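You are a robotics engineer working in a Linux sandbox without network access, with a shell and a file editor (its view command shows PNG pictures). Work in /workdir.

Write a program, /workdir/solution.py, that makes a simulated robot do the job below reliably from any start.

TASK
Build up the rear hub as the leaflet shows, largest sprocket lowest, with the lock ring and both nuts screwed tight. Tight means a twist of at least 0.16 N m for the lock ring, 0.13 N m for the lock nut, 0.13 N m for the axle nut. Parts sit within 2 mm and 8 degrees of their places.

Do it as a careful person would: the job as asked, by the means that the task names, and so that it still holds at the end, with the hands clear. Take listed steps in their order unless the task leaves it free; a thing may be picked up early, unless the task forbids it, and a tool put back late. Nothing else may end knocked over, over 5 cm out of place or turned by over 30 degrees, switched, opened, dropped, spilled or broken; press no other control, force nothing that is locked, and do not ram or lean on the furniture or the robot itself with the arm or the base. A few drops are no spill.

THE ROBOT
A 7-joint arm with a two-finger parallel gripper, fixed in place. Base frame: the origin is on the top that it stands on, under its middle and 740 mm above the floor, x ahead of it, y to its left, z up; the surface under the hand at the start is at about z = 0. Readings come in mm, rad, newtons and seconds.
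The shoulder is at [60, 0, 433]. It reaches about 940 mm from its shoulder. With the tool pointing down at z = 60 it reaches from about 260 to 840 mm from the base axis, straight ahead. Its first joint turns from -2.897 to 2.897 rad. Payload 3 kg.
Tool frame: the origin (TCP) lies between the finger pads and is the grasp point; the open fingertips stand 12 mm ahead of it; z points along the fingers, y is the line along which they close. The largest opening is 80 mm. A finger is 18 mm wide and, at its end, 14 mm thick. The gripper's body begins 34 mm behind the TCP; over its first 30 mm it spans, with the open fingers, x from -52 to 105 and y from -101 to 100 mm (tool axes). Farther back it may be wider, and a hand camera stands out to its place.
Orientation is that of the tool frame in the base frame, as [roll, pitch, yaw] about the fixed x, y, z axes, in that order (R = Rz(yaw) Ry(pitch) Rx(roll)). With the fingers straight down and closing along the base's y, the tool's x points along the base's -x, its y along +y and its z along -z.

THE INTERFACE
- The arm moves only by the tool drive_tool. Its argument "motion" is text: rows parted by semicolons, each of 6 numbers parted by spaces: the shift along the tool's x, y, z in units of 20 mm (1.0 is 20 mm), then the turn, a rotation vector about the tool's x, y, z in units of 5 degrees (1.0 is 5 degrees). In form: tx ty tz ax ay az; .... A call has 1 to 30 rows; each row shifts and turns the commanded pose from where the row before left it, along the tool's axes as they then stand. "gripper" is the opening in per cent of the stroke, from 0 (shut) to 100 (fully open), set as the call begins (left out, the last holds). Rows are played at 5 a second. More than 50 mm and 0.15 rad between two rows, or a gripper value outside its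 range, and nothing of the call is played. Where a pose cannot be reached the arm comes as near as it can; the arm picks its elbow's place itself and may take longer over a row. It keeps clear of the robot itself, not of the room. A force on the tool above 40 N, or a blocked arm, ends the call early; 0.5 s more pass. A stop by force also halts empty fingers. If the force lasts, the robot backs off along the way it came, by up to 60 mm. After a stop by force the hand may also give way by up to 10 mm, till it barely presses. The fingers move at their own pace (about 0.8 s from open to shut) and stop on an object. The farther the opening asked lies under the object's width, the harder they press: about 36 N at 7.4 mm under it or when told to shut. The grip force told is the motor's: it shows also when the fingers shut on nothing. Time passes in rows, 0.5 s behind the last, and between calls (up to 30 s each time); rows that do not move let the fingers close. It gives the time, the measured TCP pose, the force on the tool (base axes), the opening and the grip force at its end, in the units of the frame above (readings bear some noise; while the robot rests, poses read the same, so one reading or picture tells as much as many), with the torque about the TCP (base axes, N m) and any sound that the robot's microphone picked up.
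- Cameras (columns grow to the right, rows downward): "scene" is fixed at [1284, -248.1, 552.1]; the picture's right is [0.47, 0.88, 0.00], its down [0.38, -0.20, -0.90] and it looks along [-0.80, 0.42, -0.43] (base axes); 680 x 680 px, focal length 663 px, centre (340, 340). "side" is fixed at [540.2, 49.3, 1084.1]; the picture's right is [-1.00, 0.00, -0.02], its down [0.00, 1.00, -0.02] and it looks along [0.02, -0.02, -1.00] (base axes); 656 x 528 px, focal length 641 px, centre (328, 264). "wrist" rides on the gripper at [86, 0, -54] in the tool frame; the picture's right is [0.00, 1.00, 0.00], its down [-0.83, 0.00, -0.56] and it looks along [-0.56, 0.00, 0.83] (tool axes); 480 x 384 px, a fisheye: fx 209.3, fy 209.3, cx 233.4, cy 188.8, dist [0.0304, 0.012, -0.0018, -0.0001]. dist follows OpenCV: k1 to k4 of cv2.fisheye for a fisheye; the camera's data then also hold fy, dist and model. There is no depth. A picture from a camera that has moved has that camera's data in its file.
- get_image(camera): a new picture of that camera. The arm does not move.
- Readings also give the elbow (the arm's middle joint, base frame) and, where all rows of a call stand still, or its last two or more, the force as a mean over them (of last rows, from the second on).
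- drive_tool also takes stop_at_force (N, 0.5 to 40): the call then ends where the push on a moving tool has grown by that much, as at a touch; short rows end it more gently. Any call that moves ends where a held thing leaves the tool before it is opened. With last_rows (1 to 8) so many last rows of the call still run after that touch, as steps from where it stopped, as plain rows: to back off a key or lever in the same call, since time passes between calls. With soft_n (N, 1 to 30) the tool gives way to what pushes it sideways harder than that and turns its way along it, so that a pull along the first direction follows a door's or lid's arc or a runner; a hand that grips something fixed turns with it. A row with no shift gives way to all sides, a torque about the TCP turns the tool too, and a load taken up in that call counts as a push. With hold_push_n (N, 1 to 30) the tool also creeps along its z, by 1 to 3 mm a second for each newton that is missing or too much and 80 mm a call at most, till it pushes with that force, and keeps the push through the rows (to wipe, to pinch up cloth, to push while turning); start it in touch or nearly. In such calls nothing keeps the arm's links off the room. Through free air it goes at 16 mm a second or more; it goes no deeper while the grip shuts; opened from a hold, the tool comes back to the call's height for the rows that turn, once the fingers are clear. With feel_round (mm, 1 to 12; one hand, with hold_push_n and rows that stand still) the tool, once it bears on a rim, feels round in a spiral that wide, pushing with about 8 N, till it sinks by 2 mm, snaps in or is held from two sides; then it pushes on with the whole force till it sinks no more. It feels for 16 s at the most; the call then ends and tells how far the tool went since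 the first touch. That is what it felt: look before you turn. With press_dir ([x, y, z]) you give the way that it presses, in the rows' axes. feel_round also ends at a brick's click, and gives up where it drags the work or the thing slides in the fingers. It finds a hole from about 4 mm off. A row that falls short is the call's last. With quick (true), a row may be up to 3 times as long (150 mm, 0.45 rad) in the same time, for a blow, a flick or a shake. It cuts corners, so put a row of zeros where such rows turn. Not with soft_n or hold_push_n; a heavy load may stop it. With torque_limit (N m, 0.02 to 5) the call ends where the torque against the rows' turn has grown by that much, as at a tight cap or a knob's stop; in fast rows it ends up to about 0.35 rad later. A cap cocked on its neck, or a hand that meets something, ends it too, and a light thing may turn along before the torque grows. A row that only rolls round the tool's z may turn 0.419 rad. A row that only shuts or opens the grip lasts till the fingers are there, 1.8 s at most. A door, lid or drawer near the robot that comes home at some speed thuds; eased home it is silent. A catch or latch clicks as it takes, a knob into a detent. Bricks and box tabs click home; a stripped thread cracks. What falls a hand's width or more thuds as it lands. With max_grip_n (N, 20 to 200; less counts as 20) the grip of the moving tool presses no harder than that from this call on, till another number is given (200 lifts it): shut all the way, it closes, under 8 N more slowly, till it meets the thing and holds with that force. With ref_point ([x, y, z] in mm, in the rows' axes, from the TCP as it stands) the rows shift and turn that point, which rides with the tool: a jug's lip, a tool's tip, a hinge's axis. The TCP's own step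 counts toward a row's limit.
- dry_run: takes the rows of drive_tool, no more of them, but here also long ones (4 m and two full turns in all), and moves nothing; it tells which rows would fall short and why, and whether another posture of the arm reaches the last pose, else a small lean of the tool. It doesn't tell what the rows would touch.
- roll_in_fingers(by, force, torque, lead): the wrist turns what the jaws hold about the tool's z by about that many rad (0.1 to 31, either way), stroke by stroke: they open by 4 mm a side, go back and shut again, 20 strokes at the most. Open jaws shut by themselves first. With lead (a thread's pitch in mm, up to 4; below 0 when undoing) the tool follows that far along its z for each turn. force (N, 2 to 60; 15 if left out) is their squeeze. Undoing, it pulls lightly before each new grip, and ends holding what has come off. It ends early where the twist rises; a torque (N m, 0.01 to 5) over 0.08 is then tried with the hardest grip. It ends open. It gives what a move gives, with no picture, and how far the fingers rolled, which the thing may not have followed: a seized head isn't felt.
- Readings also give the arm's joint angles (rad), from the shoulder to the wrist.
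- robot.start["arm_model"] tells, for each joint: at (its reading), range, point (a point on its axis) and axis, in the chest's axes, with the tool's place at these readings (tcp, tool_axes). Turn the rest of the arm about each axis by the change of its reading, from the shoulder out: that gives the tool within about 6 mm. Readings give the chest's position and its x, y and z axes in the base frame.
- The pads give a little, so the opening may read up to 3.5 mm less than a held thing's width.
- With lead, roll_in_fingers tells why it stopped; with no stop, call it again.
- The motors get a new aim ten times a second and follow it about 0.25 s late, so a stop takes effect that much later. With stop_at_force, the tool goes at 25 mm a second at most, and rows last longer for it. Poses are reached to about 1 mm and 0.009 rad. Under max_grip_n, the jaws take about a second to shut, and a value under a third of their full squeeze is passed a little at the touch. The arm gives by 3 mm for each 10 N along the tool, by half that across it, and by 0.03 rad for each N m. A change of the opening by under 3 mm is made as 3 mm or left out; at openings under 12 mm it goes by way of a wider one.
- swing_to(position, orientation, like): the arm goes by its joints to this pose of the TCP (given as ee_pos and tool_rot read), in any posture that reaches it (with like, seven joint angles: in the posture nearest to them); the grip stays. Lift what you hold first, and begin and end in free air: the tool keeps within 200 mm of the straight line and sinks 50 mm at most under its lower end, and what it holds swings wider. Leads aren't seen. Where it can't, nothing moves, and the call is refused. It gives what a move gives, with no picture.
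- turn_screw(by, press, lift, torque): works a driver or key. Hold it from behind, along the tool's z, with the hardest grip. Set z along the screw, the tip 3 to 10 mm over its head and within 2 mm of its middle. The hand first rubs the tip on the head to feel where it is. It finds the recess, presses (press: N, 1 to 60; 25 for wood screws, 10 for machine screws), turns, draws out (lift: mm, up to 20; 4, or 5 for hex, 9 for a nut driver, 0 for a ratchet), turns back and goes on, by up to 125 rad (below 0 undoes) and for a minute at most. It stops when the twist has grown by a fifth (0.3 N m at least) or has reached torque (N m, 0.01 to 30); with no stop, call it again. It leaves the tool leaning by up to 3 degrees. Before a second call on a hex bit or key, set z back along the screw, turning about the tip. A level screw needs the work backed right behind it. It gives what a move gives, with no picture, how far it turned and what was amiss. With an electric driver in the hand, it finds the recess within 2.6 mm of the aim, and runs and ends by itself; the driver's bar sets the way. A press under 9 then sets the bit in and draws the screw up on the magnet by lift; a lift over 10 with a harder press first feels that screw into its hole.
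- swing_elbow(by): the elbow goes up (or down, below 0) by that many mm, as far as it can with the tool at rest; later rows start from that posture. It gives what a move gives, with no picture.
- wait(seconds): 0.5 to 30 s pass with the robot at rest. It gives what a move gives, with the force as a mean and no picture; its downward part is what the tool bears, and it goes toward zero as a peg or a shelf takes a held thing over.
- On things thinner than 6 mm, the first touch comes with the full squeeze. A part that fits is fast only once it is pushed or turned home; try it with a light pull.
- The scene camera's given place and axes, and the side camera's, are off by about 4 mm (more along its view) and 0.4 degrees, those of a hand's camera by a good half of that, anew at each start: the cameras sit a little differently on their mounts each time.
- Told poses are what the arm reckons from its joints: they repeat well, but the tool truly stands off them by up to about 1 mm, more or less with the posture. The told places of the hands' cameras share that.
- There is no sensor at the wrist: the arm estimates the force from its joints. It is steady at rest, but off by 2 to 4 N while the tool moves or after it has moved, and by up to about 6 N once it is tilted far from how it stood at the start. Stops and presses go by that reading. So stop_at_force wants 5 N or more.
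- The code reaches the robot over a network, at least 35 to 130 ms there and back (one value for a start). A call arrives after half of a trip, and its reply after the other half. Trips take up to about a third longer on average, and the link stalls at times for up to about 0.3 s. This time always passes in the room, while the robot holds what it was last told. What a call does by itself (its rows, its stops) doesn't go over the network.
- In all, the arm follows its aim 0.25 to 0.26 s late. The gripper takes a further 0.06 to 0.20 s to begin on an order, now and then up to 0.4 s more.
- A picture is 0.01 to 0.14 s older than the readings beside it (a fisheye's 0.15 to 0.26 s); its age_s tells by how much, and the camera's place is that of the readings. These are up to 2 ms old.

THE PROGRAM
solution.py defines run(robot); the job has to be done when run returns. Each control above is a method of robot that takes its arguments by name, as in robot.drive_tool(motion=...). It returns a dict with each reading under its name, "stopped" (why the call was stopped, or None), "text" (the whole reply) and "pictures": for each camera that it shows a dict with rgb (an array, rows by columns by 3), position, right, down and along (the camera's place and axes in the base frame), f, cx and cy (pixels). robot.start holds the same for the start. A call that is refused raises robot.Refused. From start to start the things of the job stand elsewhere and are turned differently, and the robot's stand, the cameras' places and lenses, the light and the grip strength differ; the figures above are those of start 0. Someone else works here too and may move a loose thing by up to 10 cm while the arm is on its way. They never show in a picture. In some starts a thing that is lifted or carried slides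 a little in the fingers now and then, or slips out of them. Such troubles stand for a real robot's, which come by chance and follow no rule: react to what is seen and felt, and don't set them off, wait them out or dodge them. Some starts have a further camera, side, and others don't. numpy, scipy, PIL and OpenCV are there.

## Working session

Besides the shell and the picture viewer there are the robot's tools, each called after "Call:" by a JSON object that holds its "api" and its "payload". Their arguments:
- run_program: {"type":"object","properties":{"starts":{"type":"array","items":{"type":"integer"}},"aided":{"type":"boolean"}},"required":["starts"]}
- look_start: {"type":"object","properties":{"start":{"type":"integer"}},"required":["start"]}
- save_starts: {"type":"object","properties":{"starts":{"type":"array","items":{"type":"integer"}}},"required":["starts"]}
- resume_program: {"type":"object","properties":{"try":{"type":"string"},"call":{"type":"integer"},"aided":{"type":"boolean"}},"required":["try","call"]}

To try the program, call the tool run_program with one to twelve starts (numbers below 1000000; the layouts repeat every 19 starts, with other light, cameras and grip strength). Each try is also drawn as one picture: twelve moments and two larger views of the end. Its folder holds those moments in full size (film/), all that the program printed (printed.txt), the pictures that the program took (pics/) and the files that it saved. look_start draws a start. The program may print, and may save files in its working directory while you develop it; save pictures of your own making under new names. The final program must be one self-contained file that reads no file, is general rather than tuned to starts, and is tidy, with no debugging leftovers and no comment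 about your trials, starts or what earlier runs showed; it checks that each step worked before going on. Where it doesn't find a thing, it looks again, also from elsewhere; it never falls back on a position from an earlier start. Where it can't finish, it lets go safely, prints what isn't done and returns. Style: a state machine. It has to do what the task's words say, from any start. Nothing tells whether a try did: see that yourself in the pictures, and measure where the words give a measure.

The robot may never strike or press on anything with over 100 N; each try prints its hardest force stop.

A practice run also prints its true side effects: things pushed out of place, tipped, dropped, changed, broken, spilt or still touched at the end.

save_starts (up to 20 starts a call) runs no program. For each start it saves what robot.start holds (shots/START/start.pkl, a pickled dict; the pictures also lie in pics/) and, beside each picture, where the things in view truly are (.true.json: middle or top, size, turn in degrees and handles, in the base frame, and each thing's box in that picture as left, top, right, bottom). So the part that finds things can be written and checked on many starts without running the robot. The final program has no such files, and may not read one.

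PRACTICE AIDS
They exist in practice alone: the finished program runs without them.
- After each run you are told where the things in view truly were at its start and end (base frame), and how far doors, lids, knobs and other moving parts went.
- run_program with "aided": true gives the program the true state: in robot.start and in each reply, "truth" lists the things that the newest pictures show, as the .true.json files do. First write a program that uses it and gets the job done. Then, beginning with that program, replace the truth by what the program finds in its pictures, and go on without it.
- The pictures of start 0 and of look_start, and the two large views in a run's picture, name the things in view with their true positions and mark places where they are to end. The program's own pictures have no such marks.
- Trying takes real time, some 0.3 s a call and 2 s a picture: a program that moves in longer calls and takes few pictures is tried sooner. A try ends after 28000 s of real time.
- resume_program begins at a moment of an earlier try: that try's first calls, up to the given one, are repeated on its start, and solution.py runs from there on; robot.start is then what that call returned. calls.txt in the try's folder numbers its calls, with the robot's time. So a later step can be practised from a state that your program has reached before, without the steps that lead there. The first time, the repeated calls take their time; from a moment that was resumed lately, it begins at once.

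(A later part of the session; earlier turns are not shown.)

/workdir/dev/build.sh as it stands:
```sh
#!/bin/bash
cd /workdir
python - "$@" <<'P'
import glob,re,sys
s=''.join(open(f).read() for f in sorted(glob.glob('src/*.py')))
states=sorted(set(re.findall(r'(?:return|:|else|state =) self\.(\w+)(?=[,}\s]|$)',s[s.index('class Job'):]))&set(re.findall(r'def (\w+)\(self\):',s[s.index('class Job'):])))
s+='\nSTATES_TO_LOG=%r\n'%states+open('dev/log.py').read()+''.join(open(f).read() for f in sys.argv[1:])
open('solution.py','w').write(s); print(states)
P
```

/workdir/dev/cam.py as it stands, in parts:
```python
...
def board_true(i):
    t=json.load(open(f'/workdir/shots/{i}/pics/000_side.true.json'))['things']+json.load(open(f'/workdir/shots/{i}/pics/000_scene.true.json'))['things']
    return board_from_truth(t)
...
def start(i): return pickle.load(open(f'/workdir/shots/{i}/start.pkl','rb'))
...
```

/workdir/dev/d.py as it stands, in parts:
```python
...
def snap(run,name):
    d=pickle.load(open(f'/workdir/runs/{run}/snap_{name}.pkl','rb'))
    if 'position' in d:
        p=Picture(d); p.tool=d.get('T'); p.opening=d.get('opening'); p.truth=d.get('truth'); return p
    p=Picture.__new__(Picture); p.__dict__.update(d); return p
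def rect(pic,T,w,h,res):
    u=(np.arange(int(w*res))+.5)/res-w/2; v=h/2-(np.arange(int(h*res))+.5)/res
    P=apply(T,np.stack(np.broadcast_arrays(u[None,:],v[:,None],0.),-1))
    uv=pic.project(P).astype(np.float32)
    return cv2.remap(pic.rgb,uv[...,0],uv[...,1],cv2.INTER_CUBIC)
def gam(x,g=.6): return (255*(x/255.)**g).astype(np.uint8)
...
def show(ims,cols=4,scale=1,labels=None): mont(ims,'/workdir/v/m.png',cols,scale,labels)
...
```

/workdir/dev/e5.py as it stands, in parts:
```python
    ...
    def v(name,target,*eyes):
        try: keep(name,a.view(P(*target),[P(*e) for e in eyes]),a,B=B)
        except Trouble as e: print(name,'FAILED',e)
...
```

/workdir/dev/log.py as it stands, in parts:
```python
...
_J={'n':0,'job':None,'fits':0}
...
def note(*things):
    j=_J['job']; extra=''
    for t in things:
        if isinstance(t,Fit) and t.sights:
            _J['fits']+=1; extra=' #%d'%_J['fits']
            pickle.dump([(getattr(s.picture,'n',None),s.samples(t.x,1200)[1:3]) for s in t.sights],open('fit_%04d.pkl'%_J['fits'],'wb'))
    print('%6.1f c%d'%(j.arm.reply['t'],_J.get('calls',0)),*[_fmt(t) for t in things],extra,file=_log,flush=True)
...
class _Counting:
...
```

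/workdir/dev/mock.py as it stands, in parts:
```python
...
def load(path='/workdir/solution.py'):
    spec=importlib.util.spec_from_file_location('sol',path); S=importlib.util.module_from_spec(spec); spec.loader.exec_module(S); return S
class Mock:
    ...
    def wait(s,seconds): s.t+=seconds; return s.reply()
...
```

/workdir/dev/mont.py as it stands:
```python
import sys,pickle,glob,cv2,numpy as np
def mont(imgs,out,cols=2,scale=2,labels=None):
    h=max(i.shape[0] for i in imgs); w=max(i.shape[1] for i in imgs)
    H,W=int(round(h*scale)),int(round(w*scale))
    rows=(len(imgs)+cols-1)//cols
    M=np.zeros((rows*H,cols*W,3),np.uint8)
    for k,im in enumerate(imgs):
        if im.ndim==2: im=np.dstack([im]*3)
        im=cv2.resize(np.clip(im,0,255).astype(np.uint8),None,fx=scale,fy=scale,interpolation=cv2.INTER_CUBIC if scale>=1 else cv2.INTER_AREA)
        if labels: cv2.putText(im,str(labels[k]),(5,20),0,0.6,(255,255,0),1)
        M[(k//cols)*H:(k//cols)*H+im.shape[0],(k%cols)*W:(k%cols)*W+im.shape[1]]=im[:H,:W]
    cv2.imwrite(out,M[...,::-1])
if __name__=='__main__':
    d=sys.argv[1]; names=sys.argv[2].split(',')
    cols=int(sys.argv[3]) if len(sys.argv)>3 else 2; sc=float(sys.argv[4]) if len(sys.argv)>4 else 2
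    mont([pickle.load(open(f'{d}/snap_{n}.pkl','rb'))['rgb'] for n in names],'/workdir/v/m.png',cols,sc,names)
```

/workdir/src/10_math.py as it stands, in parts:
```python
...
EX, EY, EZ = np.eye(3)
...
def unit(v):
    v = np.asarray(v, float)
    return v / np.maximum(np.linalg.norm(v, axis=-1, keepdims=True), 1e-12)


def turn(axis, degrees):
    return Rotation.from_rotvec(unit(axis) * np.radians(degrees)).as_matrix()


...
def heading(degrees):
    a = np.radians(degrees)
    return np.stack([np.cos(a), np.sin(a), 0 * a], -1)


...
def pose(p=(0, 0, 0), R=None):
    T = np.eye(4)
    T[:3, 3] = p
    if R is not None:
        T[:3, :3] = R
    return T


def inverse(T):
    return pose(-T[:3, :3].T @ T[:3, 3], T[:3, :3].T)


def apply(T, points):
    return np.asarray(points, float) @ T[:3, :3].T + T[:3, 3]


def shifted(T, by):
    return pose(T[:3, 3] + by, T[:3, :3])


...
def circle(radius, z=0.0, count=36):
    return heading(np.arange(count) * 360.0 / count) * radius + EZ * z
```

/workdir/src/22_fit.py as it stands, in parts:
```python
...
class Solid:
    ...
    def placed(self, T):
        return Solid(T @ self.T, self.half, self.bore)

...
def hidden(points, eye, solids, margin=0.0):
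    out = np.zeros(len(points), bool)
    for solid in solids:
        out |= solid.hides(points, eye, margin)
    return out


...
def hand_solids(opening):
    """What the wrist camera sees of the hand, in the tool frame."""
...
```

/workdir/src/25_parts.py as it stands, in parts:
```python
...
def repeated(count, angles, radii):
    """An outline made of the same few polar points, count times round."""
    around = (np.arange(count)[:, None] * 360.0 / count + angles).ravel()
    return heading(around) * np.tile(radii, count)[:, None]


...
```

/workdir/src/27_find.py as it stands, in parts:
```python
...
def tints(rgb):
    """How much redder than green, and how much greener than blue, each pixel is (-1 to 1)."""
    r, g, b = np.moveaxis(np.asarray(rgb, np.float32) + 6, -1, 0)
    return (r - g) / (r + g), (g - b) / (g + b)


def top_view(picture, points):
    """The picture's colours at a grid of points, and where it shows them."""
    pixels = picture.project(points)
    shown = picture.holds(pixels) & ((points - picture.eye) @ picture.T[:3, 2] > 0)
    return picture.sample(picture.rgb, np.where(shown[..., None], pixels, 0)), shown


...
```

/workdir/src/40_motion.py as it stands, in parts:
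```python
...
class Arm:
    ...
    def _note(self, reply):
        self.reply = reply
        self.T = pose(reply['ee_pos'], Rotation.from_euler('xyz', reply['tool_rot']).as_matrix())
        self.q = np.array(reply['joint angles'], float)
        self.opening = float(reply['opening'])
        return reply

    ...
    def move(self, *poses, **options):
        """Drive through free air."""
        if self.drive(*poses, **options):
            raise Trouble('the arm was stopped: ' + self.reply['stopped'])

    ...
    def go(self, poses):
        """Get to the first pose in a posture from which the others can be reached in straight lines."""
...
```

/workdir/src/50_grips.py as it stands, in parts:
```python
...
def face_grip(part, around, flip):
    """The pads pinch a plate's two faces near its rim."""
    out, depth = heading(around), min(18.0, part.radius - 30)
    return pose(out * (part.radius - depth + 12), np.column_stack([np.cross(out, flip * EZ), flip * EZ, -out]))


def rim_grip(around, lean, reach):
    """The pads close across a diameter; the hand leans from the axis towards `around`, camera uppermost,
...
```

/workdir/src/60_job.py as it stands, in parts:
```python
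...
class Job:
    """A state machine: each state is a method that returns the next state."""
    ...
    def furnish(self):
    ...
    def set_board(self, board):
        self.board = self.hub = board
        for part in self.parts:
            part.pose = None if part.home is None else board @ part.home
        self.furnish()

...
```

View /workdir/v/m.png

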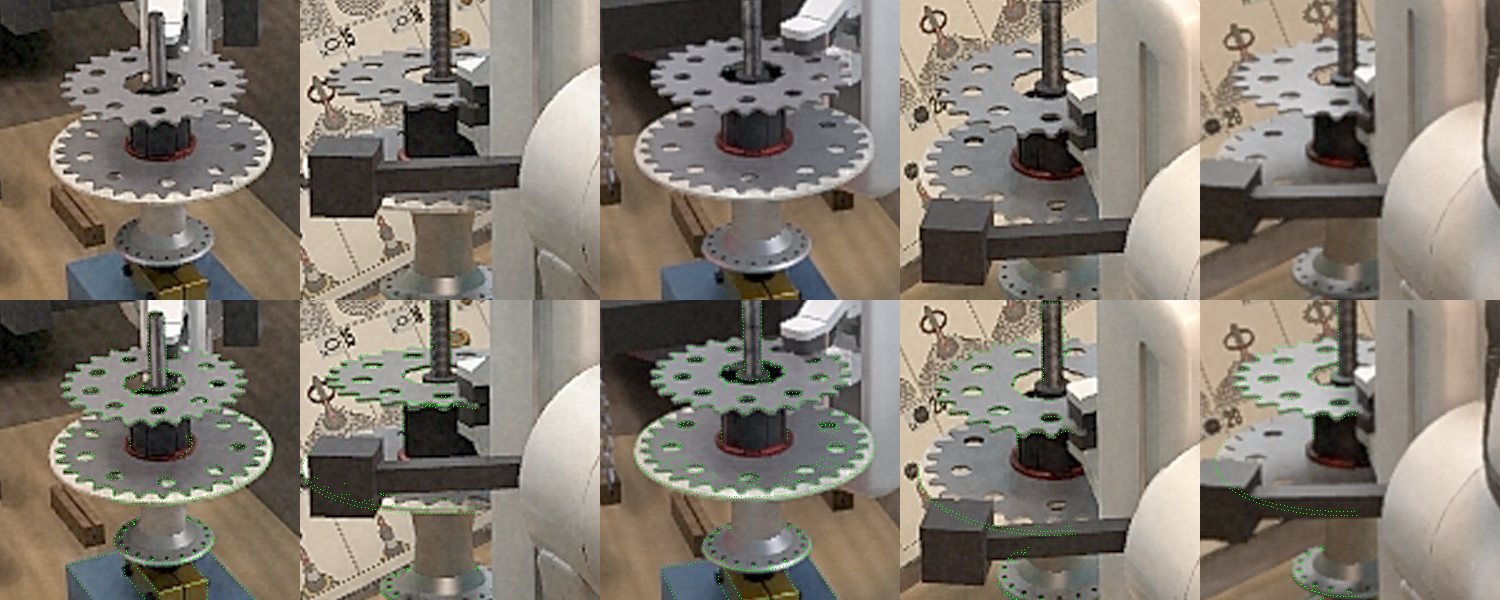

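```bash
cd /workdir; cat >> dev/log.py <<'P'
def _restore(j,path):
    s=pickle.load(open(path,'rb')); by={p.name:p for p in j.parts}; a=j.arm
    if s['board'] is not None: j.set_board(s['board'])
    j.hub=s['hub']; j.held=s['held']; j.part=by.get(s['part']); j.stack=[by[n] for n in s['stack']]
    for n,(T,ph) in s['parts'].items(): by[n].pose=T; by[n].phase=ph
    a.mount=s['mount']; a.told_mount=s['told']; a.aim=s['aim']; a.load=s['load']; a.level=s['level']
    j.furnish()
def _experiment(f,path=None):
    def run(robot):
        _J['t0']=time.time()
        if path and 'arm_model' not in robot.start:
            st=pickle.load(open('/workdir/shots/%s/start.pkl'%path.split('start')[1].split('/')[0],'rb'))
            s=dict(st); s.update({k:v for k,v in robot.start.items() if k!='pictures'})
        else: s=robot.start
        c=_Counting(robot); c.start=s
        if 'wrist' not in s.get('pictures',{}): s['pictures']=pickle.load(open('/workdir/shots/0/start.pkl','rb'))['pictures']
        j=Job(c); _J['job']=j
        if path: _restore(j,path)
        try: f(j)
        except Exception:
            note(traceback.format_exc()); print(traceback.format_exc().split('\n')[-2])
    return run
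P
cat > dev/x1.py <<'P'
def x1(j):
    a=j.arm
    j.set_board(pose((520,75,0)))
    for name,T in (('lean',pose((520,75,300))@rim_grip(170,55,9)),('level',pose((520,75,300),turn(EZ,80))@face_grip(j.parts[1],85,1))):
        a.go([T]); e=lambda G:(a.T[:3,3]-G[:3,3]).round(1)
        note(name,'go',e(T))
        for k in range(4):
            a.move(shifted(T,5*EZ),shifted(T,2.5*EZ),T,rest=1); note('updown',e(T))
        for k in range(2):
            a._note(a.robot.wait(seconds=2)); note('wait',e(T))
        for k in range(2):
            a.move(rest=3); note('rest',e(T))
        for k in range(1,6):
            G=shifted(T,-1.5*k*EZ); a.move(G); note('down',e(G))
        for k in range(1,7):
            G=shifted(T,-7.5*EZ+.3*k*EY); a.move(G); note('side',e(G))
        for k in range(5,-1,-1):
            G=shifted(T,-7.5*EZ+.3*k*EY); a.move(G); note('back',e(G))
        for k in range(4):
            G=shifted(T,.4*k*EY); a.move(*[shifted(G,heading(90*i+45)*1.6*(1-i/8)+EZ*(1-i/8)*(-1)**i) for i in range(9)],rest=1); note('dither',e(G))
        for k in range(3):
            G=shifted(T,-3*(k+1)*EZ+1.2*EY); a.move(G,step=.5); note('slow',e(G))
run=_experiment(x1)
P
dev/build.sh dev/x1.py >/dev/null
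```

```text
(no output)
```

Call:
{"api": "run_program", "payload": {"starts": [0]}}

```text
start 0: the program ran to its end; ended at 95 s after 68 calls; force stops 0; side effects: none; picture: runs/014_start0/film.png
truly, at the start (base frame, mm): spoke guard middle [345.0, 170.0, 71.0], turned 0.0 degrees; twenty-eight tooth sprocket middle [315.0, 120.0, 67.0], turned 0.0 degrees; sprocket spacer middle [630.0, 153.0, 27.0], turned 0.0 degrees; twenty-four tooth sprocket middle [380.0, 73.0, 59.0], turned 0.0 degrees; sprocket spacer middle [705.0, 153.0, 27.0], turned 0.0 degrees; twenty-one tooth sprocket middle [295.0, 33.0, 53.0], turned 0.0 degrees; sprocket spacer middle [780.0, 153.0, 27.0], turned 0.0 degrees; eighteen tooth sprocket middle [390.0, -3.0, 47.0], turned 0.0 degrees; sprocket spacer middle [630.0, 78.0, 27.0], turned 0.0 degrees; sixteen tooth sprocket middle [295.0, -35.0, 43.0], turned 0.0 degrees; sprocket spacer middle [705.0, 78.0, 27.0], turned 0.0 degrees; fourteen tooth sprocket middle [390.0, -70.0, 39.0], turned 0.0 degrees; sprocket spacer middle [780.0, 78.0, 27.0], turned 0.0 degrees; twelve tooth sprocket middle [305.0, -85.0, 35.0], turned 0.0 degrees; dust seal middle [678.0, -110.0, 11.0], turned -9.0 degrees; axle sleeve middle [723.0, -114.0, 10.0], turned 45.0 degrees
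truly, at the end (base frame, mm): spoke guard middle [345.0, 170.0, 71.0], turned 0.0 degrees; twenty-eight tooth sprocket middle [315.0, 120.0, 67.0], turned 0.0 degrees; sprocket spacer middle [630.0, 153.0, 27.0], turned 0.0 degrees; twenty-four tooth sprocket middle [380.0, 73.0, 59.0], turned 0.0 degrees; sprocket spacer middle [705.0, 153.0, 27.0], turned 0.0 degrees; twenty-one tooth sprocket middle [295.0, 33.0, 53.0], turned 0.0 degrees; sprocket spacer middle [780.0, 153.0, 27.0], turned 0.0 degrees; eighteen tooth sprocket middle [390.0, -3.0, 47.0], turned 0.0 degrees; sprocket spacer middle [630.0, 78.0, 27.0], turned 0.0 degrees; sixteen tooth sprocket middle [295.0, -35.0, 43.0], turned 0.0 degrees; sprocket spacer middle [705.0, 78.0, 27.0], turned 0.0 degrees; fourteen tooth sprocket middle [390.0, -70.0, 39.0], turned 0.0 degrees; sprocket spacer middle [780.0, 78.0, 27.0], turned 0.0 degrees; twelve tooth sprocket middle [305.0, -85.0, 35.0], turned 0.0 degrees; dust seal middle [678.0, -110.0, 11.0], turned -9.0 degrees; axle sleeve middle [723.0, -114.0, 10.0], turned 45.0 degrees
```

```bash
cd /workdir; python - <<'P'
import re,itertools
L=[re.match(r'\s*\S+ c\d+ (.*?) (\[.*\])',l) for l in open('runs/014_start0/log.txt')]
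for k,g in itertools.groupby([m for m in L if m],lambda m:m[1]): print(k,' '.join(re.sub(r'\s+',' ',m[2]) for m in g))
P
```

```text
lean go [-0.6 -0.1 -0.3]
updown [-0.9 -0. 0.2] [-0.8 -0. 0.9] [-0.9 -0.1 1. ] [-1.1 -0.1 1. ]
wait [-1.1 -0.1 1. ] [-1.1 -0.1 1. ]
rest [-1.1 -0.1 1. ] [-1.1 -0.1 1. ]
down [-0.7 0.3 1.2] [-0.7 0.1 1. ] [-0.9 -0.1 0.9] [-0.8 -0. 1.2] [-1. 0.1 1.3]
side [-1. -0.2 1.3] [-0.2 0.2 1.3] [-0.2 -0.1 1.3] [-0.2 -0.4 1.3] [0.1 0.3 1.3] [-0. -0. 1.4]
back [0.1 0.3 1.4] [-0. 0.6 1.4] [-0.5 -0.2 1.3] [-0.4 0.2 1.3] [-0.4 0.5 1.3] [-1. -0.1 1.3]
dither [-0.2 -0.6 0.7] [-0.6 -0.4 0.8] [-0.1 -0.3 0.7] [-0.6 -0.2 0.6]
slow [-0.6 -0.4 0.6] [-1.9 -0. 0.1] [-1.9 -0. 0.4]
level go [-0.4 0.1 -0.5]
updown [-0.5 -0. 0.1] [-0.6 -0.2 0. ] [0.1 0.6 0.2] [-0.3 0.1 -0.2]
wait [-0.4 -0.1 -0.4] [-0.4 -0.1 -0.4]
rest [-0.4 -0.1 -0.4] [-0.4 -0.1 -0.4]
down [-0.2 -0.1 0.1] [-0.3 -0. 0.1] [ 0. -0.2 0.2] [-0.2 -0.2 0. ] [ 0. -0.2 -0.2]
side [ 0.1 -0.4 -0.1] [0.6 0.1 0. ] [-0.7 0.3 0. ] [-0.7 -0.1 -0.1] [ 0.2 0.4 -0.2] [ 0. -0.4 -0.1]
back [ 0. -0. -0.1] [ 0. 0.3 -0.1] [ 0. 0.6 -0.1] [-0.6 -0. 0.2] [-0.6 0.4 0.1] [ 0.4 0.1 -0.3]
dither [ 0.1 -0.2 -0.2] [ 0.1 0.5 -0.4] [ 0.4 0.1 -0.4] [ 0.4 -0.2 -0.6]
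slow [ 0.2 -0.2 -0.9] [ 0.3 -0.2 0.1] [-0.2 -0.2 -0.3]
```

```bash
cd /workdir; python - <<'P'
import re,glob
for f in sorted(glob.glob('runs/013_*/log.txt')):
    print(f[9:17],end=' ')
    for l in open(f):
        m=re.search(r'== check_seat (\S+ \S)',l)
        if m: name=m[1].replace('spacer ','s').replace('spoke g','G').replace(' t','T')
        m=re.search(r'pic \d+ wrist TRUE.* z (\d+) yaw.*tilt (\d+)',l)
        if m: tr=m[1]+('/'+m[2] if m[2]!='0' else '')
        m=re.search(r'seat x\[(.*?)\].*score (\S+) sup (\d+) \[(.*?)\]',l)
        if m:
            s=[float(v) for v in m[4].split()]; print('%s(%s) %d:%.2f/%.2f z%+.1f;'%(name,tr,s.index(max(s)),s[0],max(s[1:]),float(m[1].split()[2])),end=' ')
    print()
P
```

```text
start1/l G(128) 0:0.67/0.67 z-3.4; 28T(130) 0:0.56/0.55 z-0.6; s1(132) 1:0.79/0.80 z-2.6; s1(132) 1:0.86/0.88 z-0.7; s1(132) 0:0.89/0.87 z-0.0; 24T(135) 0:0.52/0.51 z-0.1; s2(137) 0:0.87/0.84 z-0.6; 21T(140) 0:0.55/0.55 z-2.8; s3(142) 0:0.83/0.81 z-1.0; 18T(145) 0:0.61/0.60 z+0.1; s4(147) 0:0.79/0.75 z-0.9; 16T(150) 0:0.63/0.63 z+0.0; s5(152) 0:0.76/0.74 z-1.1; 14T(155) 0:0.60/0.58 z-0.2; s6(157) 0:0.80/0.79 z-1.1; 12T(159) 0:0.58/0.57 z-0.5; 
start11/ G(128) 0:0.58/0.53 z-0.8; 28T(130) 0:0.55/0.54 z-0.6; s1(157/22) 7:0.25/0.85 z-0.8; s1(188/23) 9:0.28/0.41 z+2.2; s1(27) 7:0.21/0.23 z+0.1; s1(27) 0:0.24/0.23 z-0.3; 24T(132) 0:0.50/0.28 z-2.8; s2(157/14) 5:0.31/0.88 z+2.4; s2(134) 0:0.83/0.73 z-1.8; 21T(137) 0:0.65/0.41 z-3.2; s3(134) 4:0.60/0.84 z-1.7; s3(142/9) 1:0.77/0.78 z-2.4; 18T(142) 0:0.56/0.54 z-2.6; 
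start14/ G(128) 0:0.65/0.64 z-0.2; 28T(130) 1:0.45/0.46 z-3.7; s1(132) 0:0.77/0.77 z+0.0; 24T(135) 0:0.44/0.38 z-0.2; s2(137) 0:0.78/0.73 z-0.8; 21T(140) 0:0.44/0.40 z-0.2; s3(142) 0:0.78/0.74 z-0.9; 18T(145) 0:0.55/0.54 z+0.4; s4(147) 0:0.69/0.65 z-1.3; 16T(150) 1:0.56/0.57 z-2.2; s5(152) 0:0.77/0.75 z-1.8; 14T(155) 0:0.52/0.51 z+0.3; s6(157) 0:0.77/0.75 z-1.5; 12T(161/3) 1:0.62/0.64 z-2.4; 
start17/ G(128) 0:0.65/0.65 z-3.2; 28T(130) 1:0.51/0.52 z-3.4; s1(132) 0:0.84/0.82 z-0.2; 24T(135) 0:0.47/0.41 z+0.5; s2(137) 0:0.79/0.79 z-0.9; 21T(140) 0:0.48/0.48 z+0.0; s3(142) 0:0.73/0.73 z-0.9; 
start4/l G(128) 0:0.73/0.73 z-3.4; 28T(130) 0:0.65/0.65 z-0.2; s1(132) 0:0.85/0.82 z-0.4; 24T(135) 0:0.51/0.51 z-2.6; s2(137) 0:0.89/0.87 z-0.5; 
start6/l G(128) 1:0.61/0.62 z-3.5; 28T(130) 1:0.57/0.58 z-3.3; s1(132) 0:0.79/0.77 z-0.1; 24T(135) 0:0.45/0.40 z-0.1; s2(137) 0:0.79/0.75 z-1.0; 21T(140) 0:0.48/0.39 z+0.1; s3(142) 0:0.75/0.72 z-0.8; 
```

```bash
cd /workdir; ls runs/009_start0 | tr '\n' ' '; cat dev/e5.py | head -20; python - <<'P'
exec(open('dev/d.py').read())
import cam
ims=[]
for i in (0,4,6,10):
    o,R=cam.board_true(i); B=pose(o,R)
    pics=[snap(f'009_start{i}',f's{k}') for k in range(6)]
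    W,H,res=720,380,1.05
    u=(np.arange(int(W*res))+.5)/res-W/2; v=H/2-(np.arange(int(H*res))+.5)/res-45
    P=apply(B,np.stack(np.broadcast_arrays(u[None,:],v[:,None],12.),-1))
    best=np.full(P.shape[:2],-1.); out=np.zeros(P.shape[:2]+(3,),np.uint8)
    for p in pics:
        rgb,sh=top_view(p,P); w=sh*unit(p.eye-P)[...,2]*~hidden(P.reshape(-1,3),p.eye,[s.placed(p.tool) for s in hand_solids(p.opening)],3).reshape(P.shape[:2])
        m=w>best; out[m]=rgb[m]; best[m]=w[m]
    ims.append(gam(out,.8))
show(ims,2)
P
```

```text
calls.txt film film.png pics printed.txt snap_h0.pkl snap_h1.pkl snap_h2.pkl snap_h3.pkl snap_p0.pkl snap_p1.pkl snap_s0.pkl snap_s1.pkl snap_s2.pkl snap_s3.pkl snap_s4.pkl snap_s5.pkl solution.py def run(robot):
    t0=time.time()
    a=Arm(robot); B=board_from_truth(robot.start['truth']); furnish0(a.room,B)
    P=lambda *p: apply(B,p)
    def v(name,target,*eyes):
        try: keep(name,a.view(P(*target),[P(*e) for e in eyes]),a,B=B)
        except Trouble as e: print(name,'FAILED',e)
    v('h0',(0,0,100),(0,-10,300))
    v('h1',(0,0,130),(0,-100,240))
    v('h2',(0,0,130),(100,0,240))
    v('h3',(0,0,130),(-100,0,240))
    for i,(x,y) in enumerate([(-190,-110),(-40,-140),(110,-130),(260,-130),(290,40),(140,40)]):
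        v('s%d'%i,(x,y,0),(x,y,190),(x,y-30,220),(x*.8,y-40,260))
    v('p0',(-175,95,71),(-175,175,150))
    v('p1',(-130,-145,39),(-130,-225,110))
    print('real',time.time()-t0)
```

View /workdir/v/m.png

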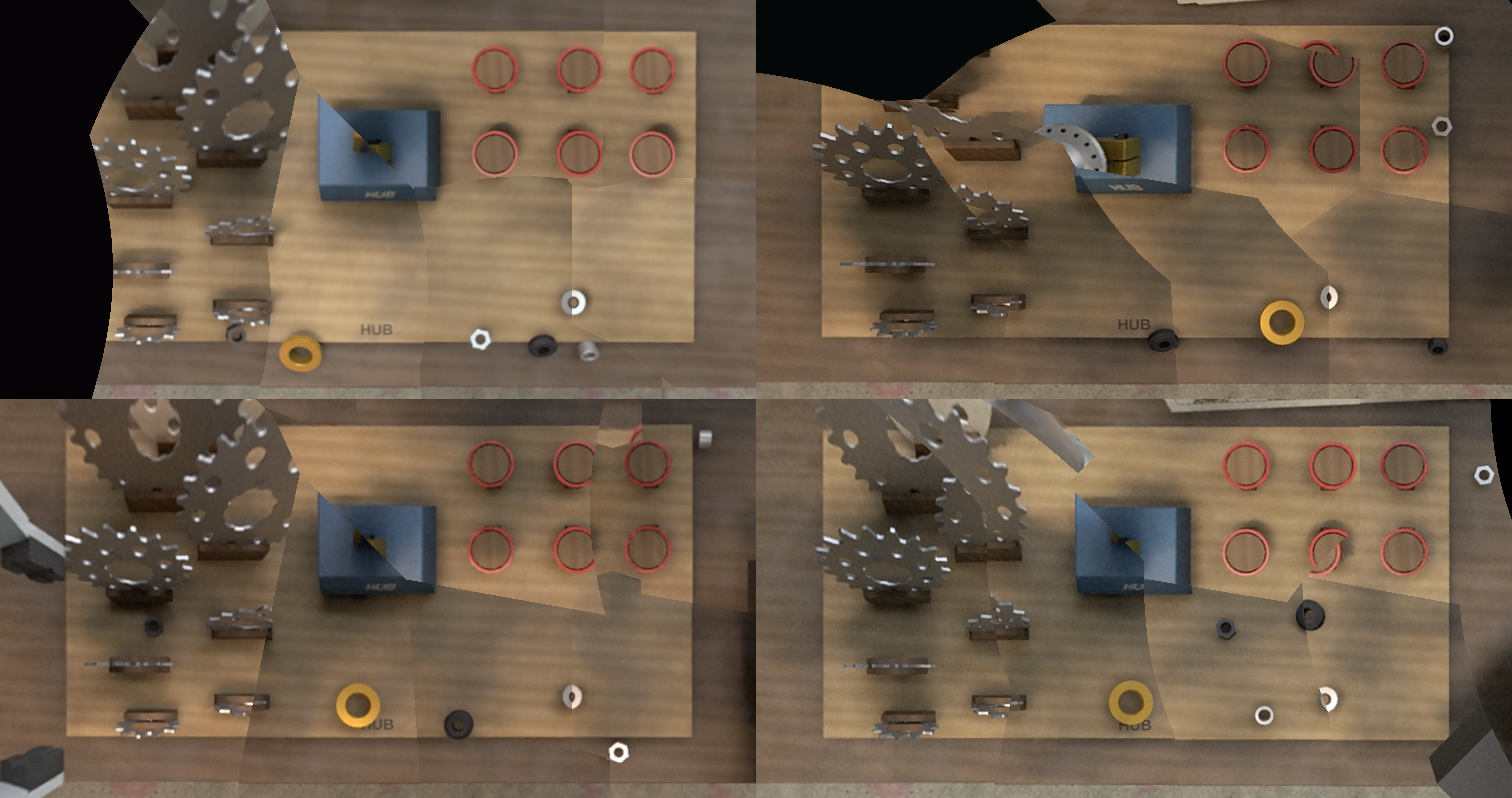

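```bash
cd /workdir; cat > dev/t15.py <<'P'
exec(open('/workdir/dev/d.py').read())
import cam
W,H=760,380
def gridpts(B,z=10):
    u=np.arange(W)+.5-W/2; v=H/2-(np.arange(H)+.5)-45
    return apply(B,np.stack(np.broadcast_arrays(u[None,:],v[:,None],float(z)),-1))
if __name__=='__main__':
  ims=[]
  for i in (0,4,6,10):
    o,R=cam.board_true(i); B=pose(o,R); P=gridpts(B)
    pics=[snap(f'009_start{i}',f's{k}') for k in range(6)]
    best=np.full(P.shape[:2],-1.); out=np.zeros(P.shape[:2]+(3,),np.uint8)
    for p in pics:
        rgb,sh=top_view(p,P); w=sh*unit(p.eye-P)[...,2]*~hidden(P.reshape(-1,3),p.eye,[s.placed(p.tool) for s in hand_solids(p.opening)],3).reshape(P.shape[:2])
        rgb=cv2.GaussianBlur(rgb,(0,0),1)
        bg=cv2.medianBlur(rgb,51)
        rg,gb=tints(rgb); rg0,gb0=tints(bg)
        lum=np.log((rgb.astype(float).sum(2)+20)/(bg.astype(float).sum(2)+20))
        im=np.stack([128+(rg0+gb0-rg-gb)*500,128+lum*150,128+(gb-gb0-(rg-rg0))*400],-1).clip(0,255).astype(np.uint8)
        m=w>best; out[m]=im[m]; best[m]=w[m]
    ims.append(out)
  show(ims,2)
P
python dev/t15.py
```

```text
(no output)
```

View /workdir/v/m.png

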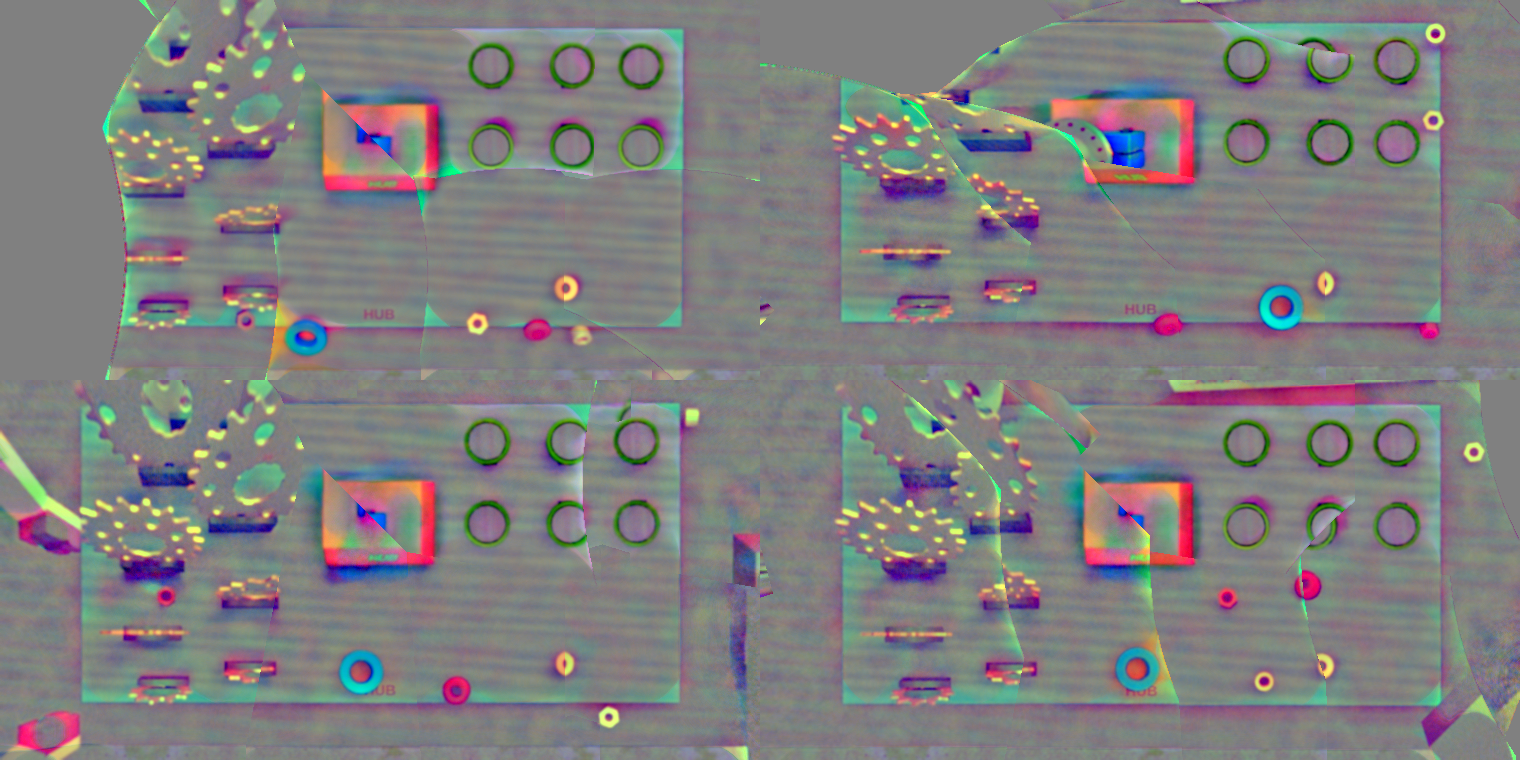

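```bash
cd /workdir; python - <<'P'
exec(open('dev/d.py').read())
ims=[]
for r,n in (('013_start11',25),('013_start11',26),('013_start11',23)):
    p=snap(r,n); T=p.hub@pose((0,0,158.9))
    im=gam(rect(p,T,44,44,11),.55)
    o=repeated(9,[10,10,20,30,30,40],[16.1,17.2,17.2,17.2,16.1,16.1])
    for q in o: cv2.circle(im,(int((q[0]+22)*11),int((22-q[1])*11)),2,(0,255,0),-1)
    ims.append(im); print(apply(inverse(p.hub),p.eye))
show(ims,3)
P
```

```text
[-19.25  -8.18 288.22]
[ 11.73 -17.41 288.87]
[ 28.5  -58.96 288.76]
```

View /workdir/v/m.png

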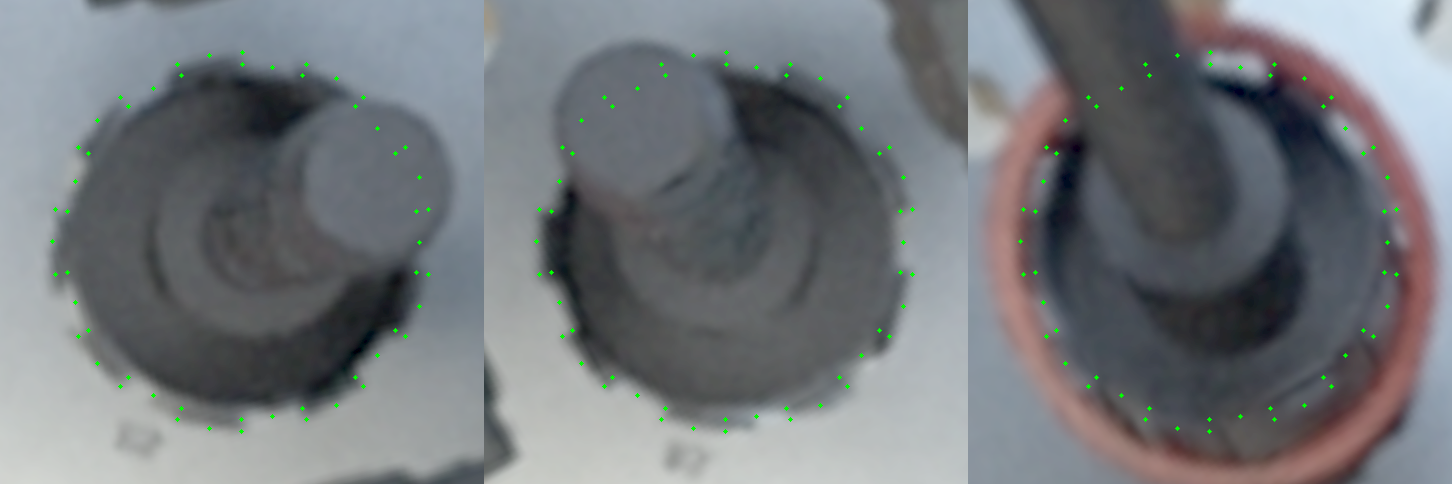

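```bash
cd /workdir && ls && wc -l src/*.py dev/*.py && cat dev/build.sh && cat src/10_math.py src/20_camera.py
```

```text
dev
pics
runs
shots
solution.py
src
start0
v
    88 src/10_math.py
    88 src/20_camera.py
   217 src/22_fit.py
   106 src/25_parts.py
    49 src/27_find.py
   233 src/30_arm.py
   167 src/40_motion.py
    31 src/50_grips.py
   367 src/60_job.py
    52 dev/base.py
    36 dev/cam.py
    66 dev/d.py
    30 dev/e1.py
    36 dev/e2.py
    27 dev/e3.py
    31 dev/e4.py
    16 dev/e5.py
    18 dev/e6.py
     4 dev/ed.py
    13 dev/ins.py
    16 dev/kin.py
    86 dev/log.py
    36 dev/mock.py
    11 dev/mockfit.py
    16 dev/mont.py
    69 dev/mv.py
    28 dev/rec.py
    15 dev/t1.py
    10 dev/t10.py
    22 dev/t11.py
    14 dev/t12.py
    26 dev/t13.py
    31 dev/t14.py
    22 dev/t15.py
    27 dev/t2.py
    12 dev/t3.py
    14 dev/t4.py
    26 dev/t5.py
    21 dev/t6.py
    36 dev/t7.py
    28 dev/t8.py
    12 dev/t9.py
    22 dev/x.py
    23 dev/x1.py
  2298 total
#!/bin/bash
cd /workdir
python - "$@" <<'P'
import glob,re,sys
s=''.join(open(f).read() for f in sorted(glob.glob('src/*.py')))
states=sorted(set(re.findall(r'(?:return|:|else|state =) self\.(\w+)(?=[,}\s]|$)',s[s.index('class Job'):]))&set(re.findall(r'def (\w+)\(self\):',s[s.index('class Job'):])))
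s+='\nSTATES_TO_LOG=%r\n'%states+open('dev/log.py').read()+''.join(open(f).read() for f in sys.argv[1:])
open('solution.py','w').write(s); print(states)
P
import functools
import itertools

import cv2
import numpy as np
from scipy import ndimage, optimize
from scipy.spatial.transform import Rotation

EX, EY, EZ = np.eye(3)
RNG = np.random.default_rng(1)


class Trouble(Exception):
    """A step did not work; the state machine decides what follows."""


# ---------------------------------------------------------------- geometry

def unit(v):
    v = np.asarray(v, float)
    return v / np.maximum(np.linalg.norm(v, axis=-1, keepdims=True), 1e-12)


def turn(axis, degrees):
    return Rotation.from_rotvec(unit(axis) * np.radians(degrees)).as_matrix()


def rotvec(R):
    return Rotation.from_matrix(R).as_rotvec()


def rotmat(v):
    return Rotation.from_rotvec(v).as_matrix()


def heading(degrees):
    a = np.radians(degrees)
    return np.stack([np.cos(a), np.sin(a), 0 * a], -1)


def angle_between(a, b):
    return float(np.degrees(np.arccos(np.clip(unit(a) @ unit(b), -1, 1))))


def axes(z, x=None):
    """A rotation with the given z axis and its x axis as near to x as can be."""
    z = unit(z)
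    if x is None:
        x = EX if abs(z[0]) < 0.9 else EY
    x = unit(x - z * (z @ x))
    return np.column_stack([x, np.cross(z, x), z])


def pose(p=(0, 0, 0), R=None):
    T = np.eye(4)
    T[:3, 3] = p
    if R is not None:
        T[:3, :3] = R
    return T


def inverse(T):
    return pose(-T[:3, :3].T @ T[:3, 3], T[:3, :3].T)


def apply(T, points):
    return np.asarray(points, float) @ T[:3, :3].T + T[:3, 3]


def shifted(T, by):
    return pose(T[:3, 3] + by, T[:3, :3])


def between(A, B, share):
    """The pose that lies this share of the way from A to B."""
    spin = rotvec(A[:3, :3].T @ B[:3, :3])
    return pose(A[:3, 3] + share * (B[:3, 3] - A[:3, 3]), A[:3, :3] @ rotmat(spin * share))


def gap(A, B):
    """Distance (mm) and angle (rad) between two poses."""
    return (float(np.linalg.norm(A[:3, 3] - B[:3, 3])),
            float(np.linalg.norm(rotvec(A[:3, :3].T @ B[:3, :3]))))


def circle(radius, z=0.0, count=36):
    return heading(np.arange(count) * 360.0 / count) * radius + EZ * z



# ---------------------------------------------------------------- pictures

OPPONENTS = np.array([[0.33, 0.5, -0.25], [0.33, 0, 0.5], [0.33, -0.5, -0.25]], np.float32)


def camera_pose(data):
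    u, _, vt = np.linalg.svd(np.column_stack([data['right'], data['down'], data['along']]))
    return pose(data['position'], u @ vt)


class Picture:
    """A camera picture with its lens and its pose in the base frame."""

    def __init__(self, data, T=None):
        self.rgb = np.asarray(data['rgb'], np.uint8)
        self.T = camera_pose(data) if T is None else T
        self.f = np.array([data['f'], data.get('fy') or data['f']], float)
        self.centre = np.array([data['cx'], data['cy']], float)
        self.dist = list(data['dist']) if data.get('model') == 'fisheye' else None
        self.tool = None

    @property
    def eye(self):
        return self.T[:3, 3]

    def _bend(self, angle):
        return angle * np.polyval(self.dist[::-1] + [1], angle ** 2)

    def project(self, points):
        X = (np.asarray(points, float) - self.eye) @ self.T[:3, :3]
        if self.dist is None:
            return X[..., :2] / np.maximum(X[..., 2:], 1e-3) * self.f + self.centre
        r = np.linalg.norm(X[..., :2], axis=-1, keepdims=True) + 1e-9
        return X[..., :2] / r * self._bend(np.minimum(np.arctan2(r, X[..., 2:]), 1.6)) * self.f + self.centre

    def rays(self, pixels):
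        xy = (np.asarray(pixels, float) - self.centre) / self.f
        r = np.linalg.norm(xy, axis=-1, keepdims=True) + 1e-9
        if self.dist is None:
            angle = np.arctan(r)
        else:
            table = np.linspace(0, 1.6, 400)
            angle = np.interp(r, self._bend(table), table)
        return np.concatenate([xy / r * np.sin(angle), np.cos(angle)], -1) @ self.T[:3, :3].T

    def at_height(self, pixels, z):
        rays = self.rays(pixels)
        return self.eye + rays * (z - self.eye[2]) / np.minimum(rays[..., 2:], -1e-3)

    def holds(self, pixels, border=4):
        """Whether the pixels lie within the picture and, for a fisheye, within its circle."""
        inside = ((pixels > border) & (pixels < np.array(self.rgb.shape[1::-1]) - border)).all(-1)
        if self.dist is None:
            return inside
        return inside & (np.linalg.norm((pixels - self.centre) / self.f, axis=-1) < 1.12)

    def sample(self, image, pixels):
        maps = np.asarray(pixels, np.float32)
        return cv2.remap(image, maps[..., 0], maps[..., 1], cv2.INTER_CUBIC, borderMode=cv2.BORDER_REPLICATE)

    def gradients(self):
        """Colour gradients along the columns and rows, in units of the picture's grain."""
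        image = cv2.GaussianBlur(self.rgb.astype(np.float32), (0, 0), 0.7) @ OPPONENTS
        both = [cv2.Scharr(image, -1, 1, 0), cv2.Scharr(image, -1, 0, 1)]
        lit = self.rgb.max(2) > 12
        grain = np.percentile(np.hypot(*both)[lit], 35, axis=0) if lit.any() else np.ones(3)
        return [g / np.maximum(grain, 0.35 * grain[0] + 1e-3).astype(np.float32) for g in both]

    def edges_across(self, pixels, normals, reach):
        """Offsets and strengths (0 to 1) of the clearest edges along each normal."""
        keep = 3 + reach // 3
        if not len(pixels):
            return np.zeros((0, keep)), np.zeros((0, keep))
        steps = np.arange(-reach - 0.5, reach + 0.6, 0.5)
        line = pixels[:, None] + normals[:, None] * steps[:, None]
        gx, gy = (self.sample(g, line) for g in self.gradients)
        nx, ny = normals[:, 0, None, None], normals[:, 1, None, None]
        across, along = ((gx * nx + gy * ny) ** 2).sum(2), ((gy * nx - gx * ny) ** 2).sum(2)
        size = np.sqrt(across)
        before, middle, after = size[:, :-2], size[:, 1:-1], size[:, 2:]
        peak = (middle > before) & (middle >= after)
        offsets = steps[1:-1] + 0.25 * (before - after) / np.minimum(before - 2 * middle + after, -1e-6) * peak
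        strength = (across / (across + 4 * along + 14))[:, 1:-1] * peak
        best = np.argsort(-strength, 1)[:, :keep]
        return np.take_along_axis(offsets, best, 1), np.take_along_axis(strength, best, 1)
```

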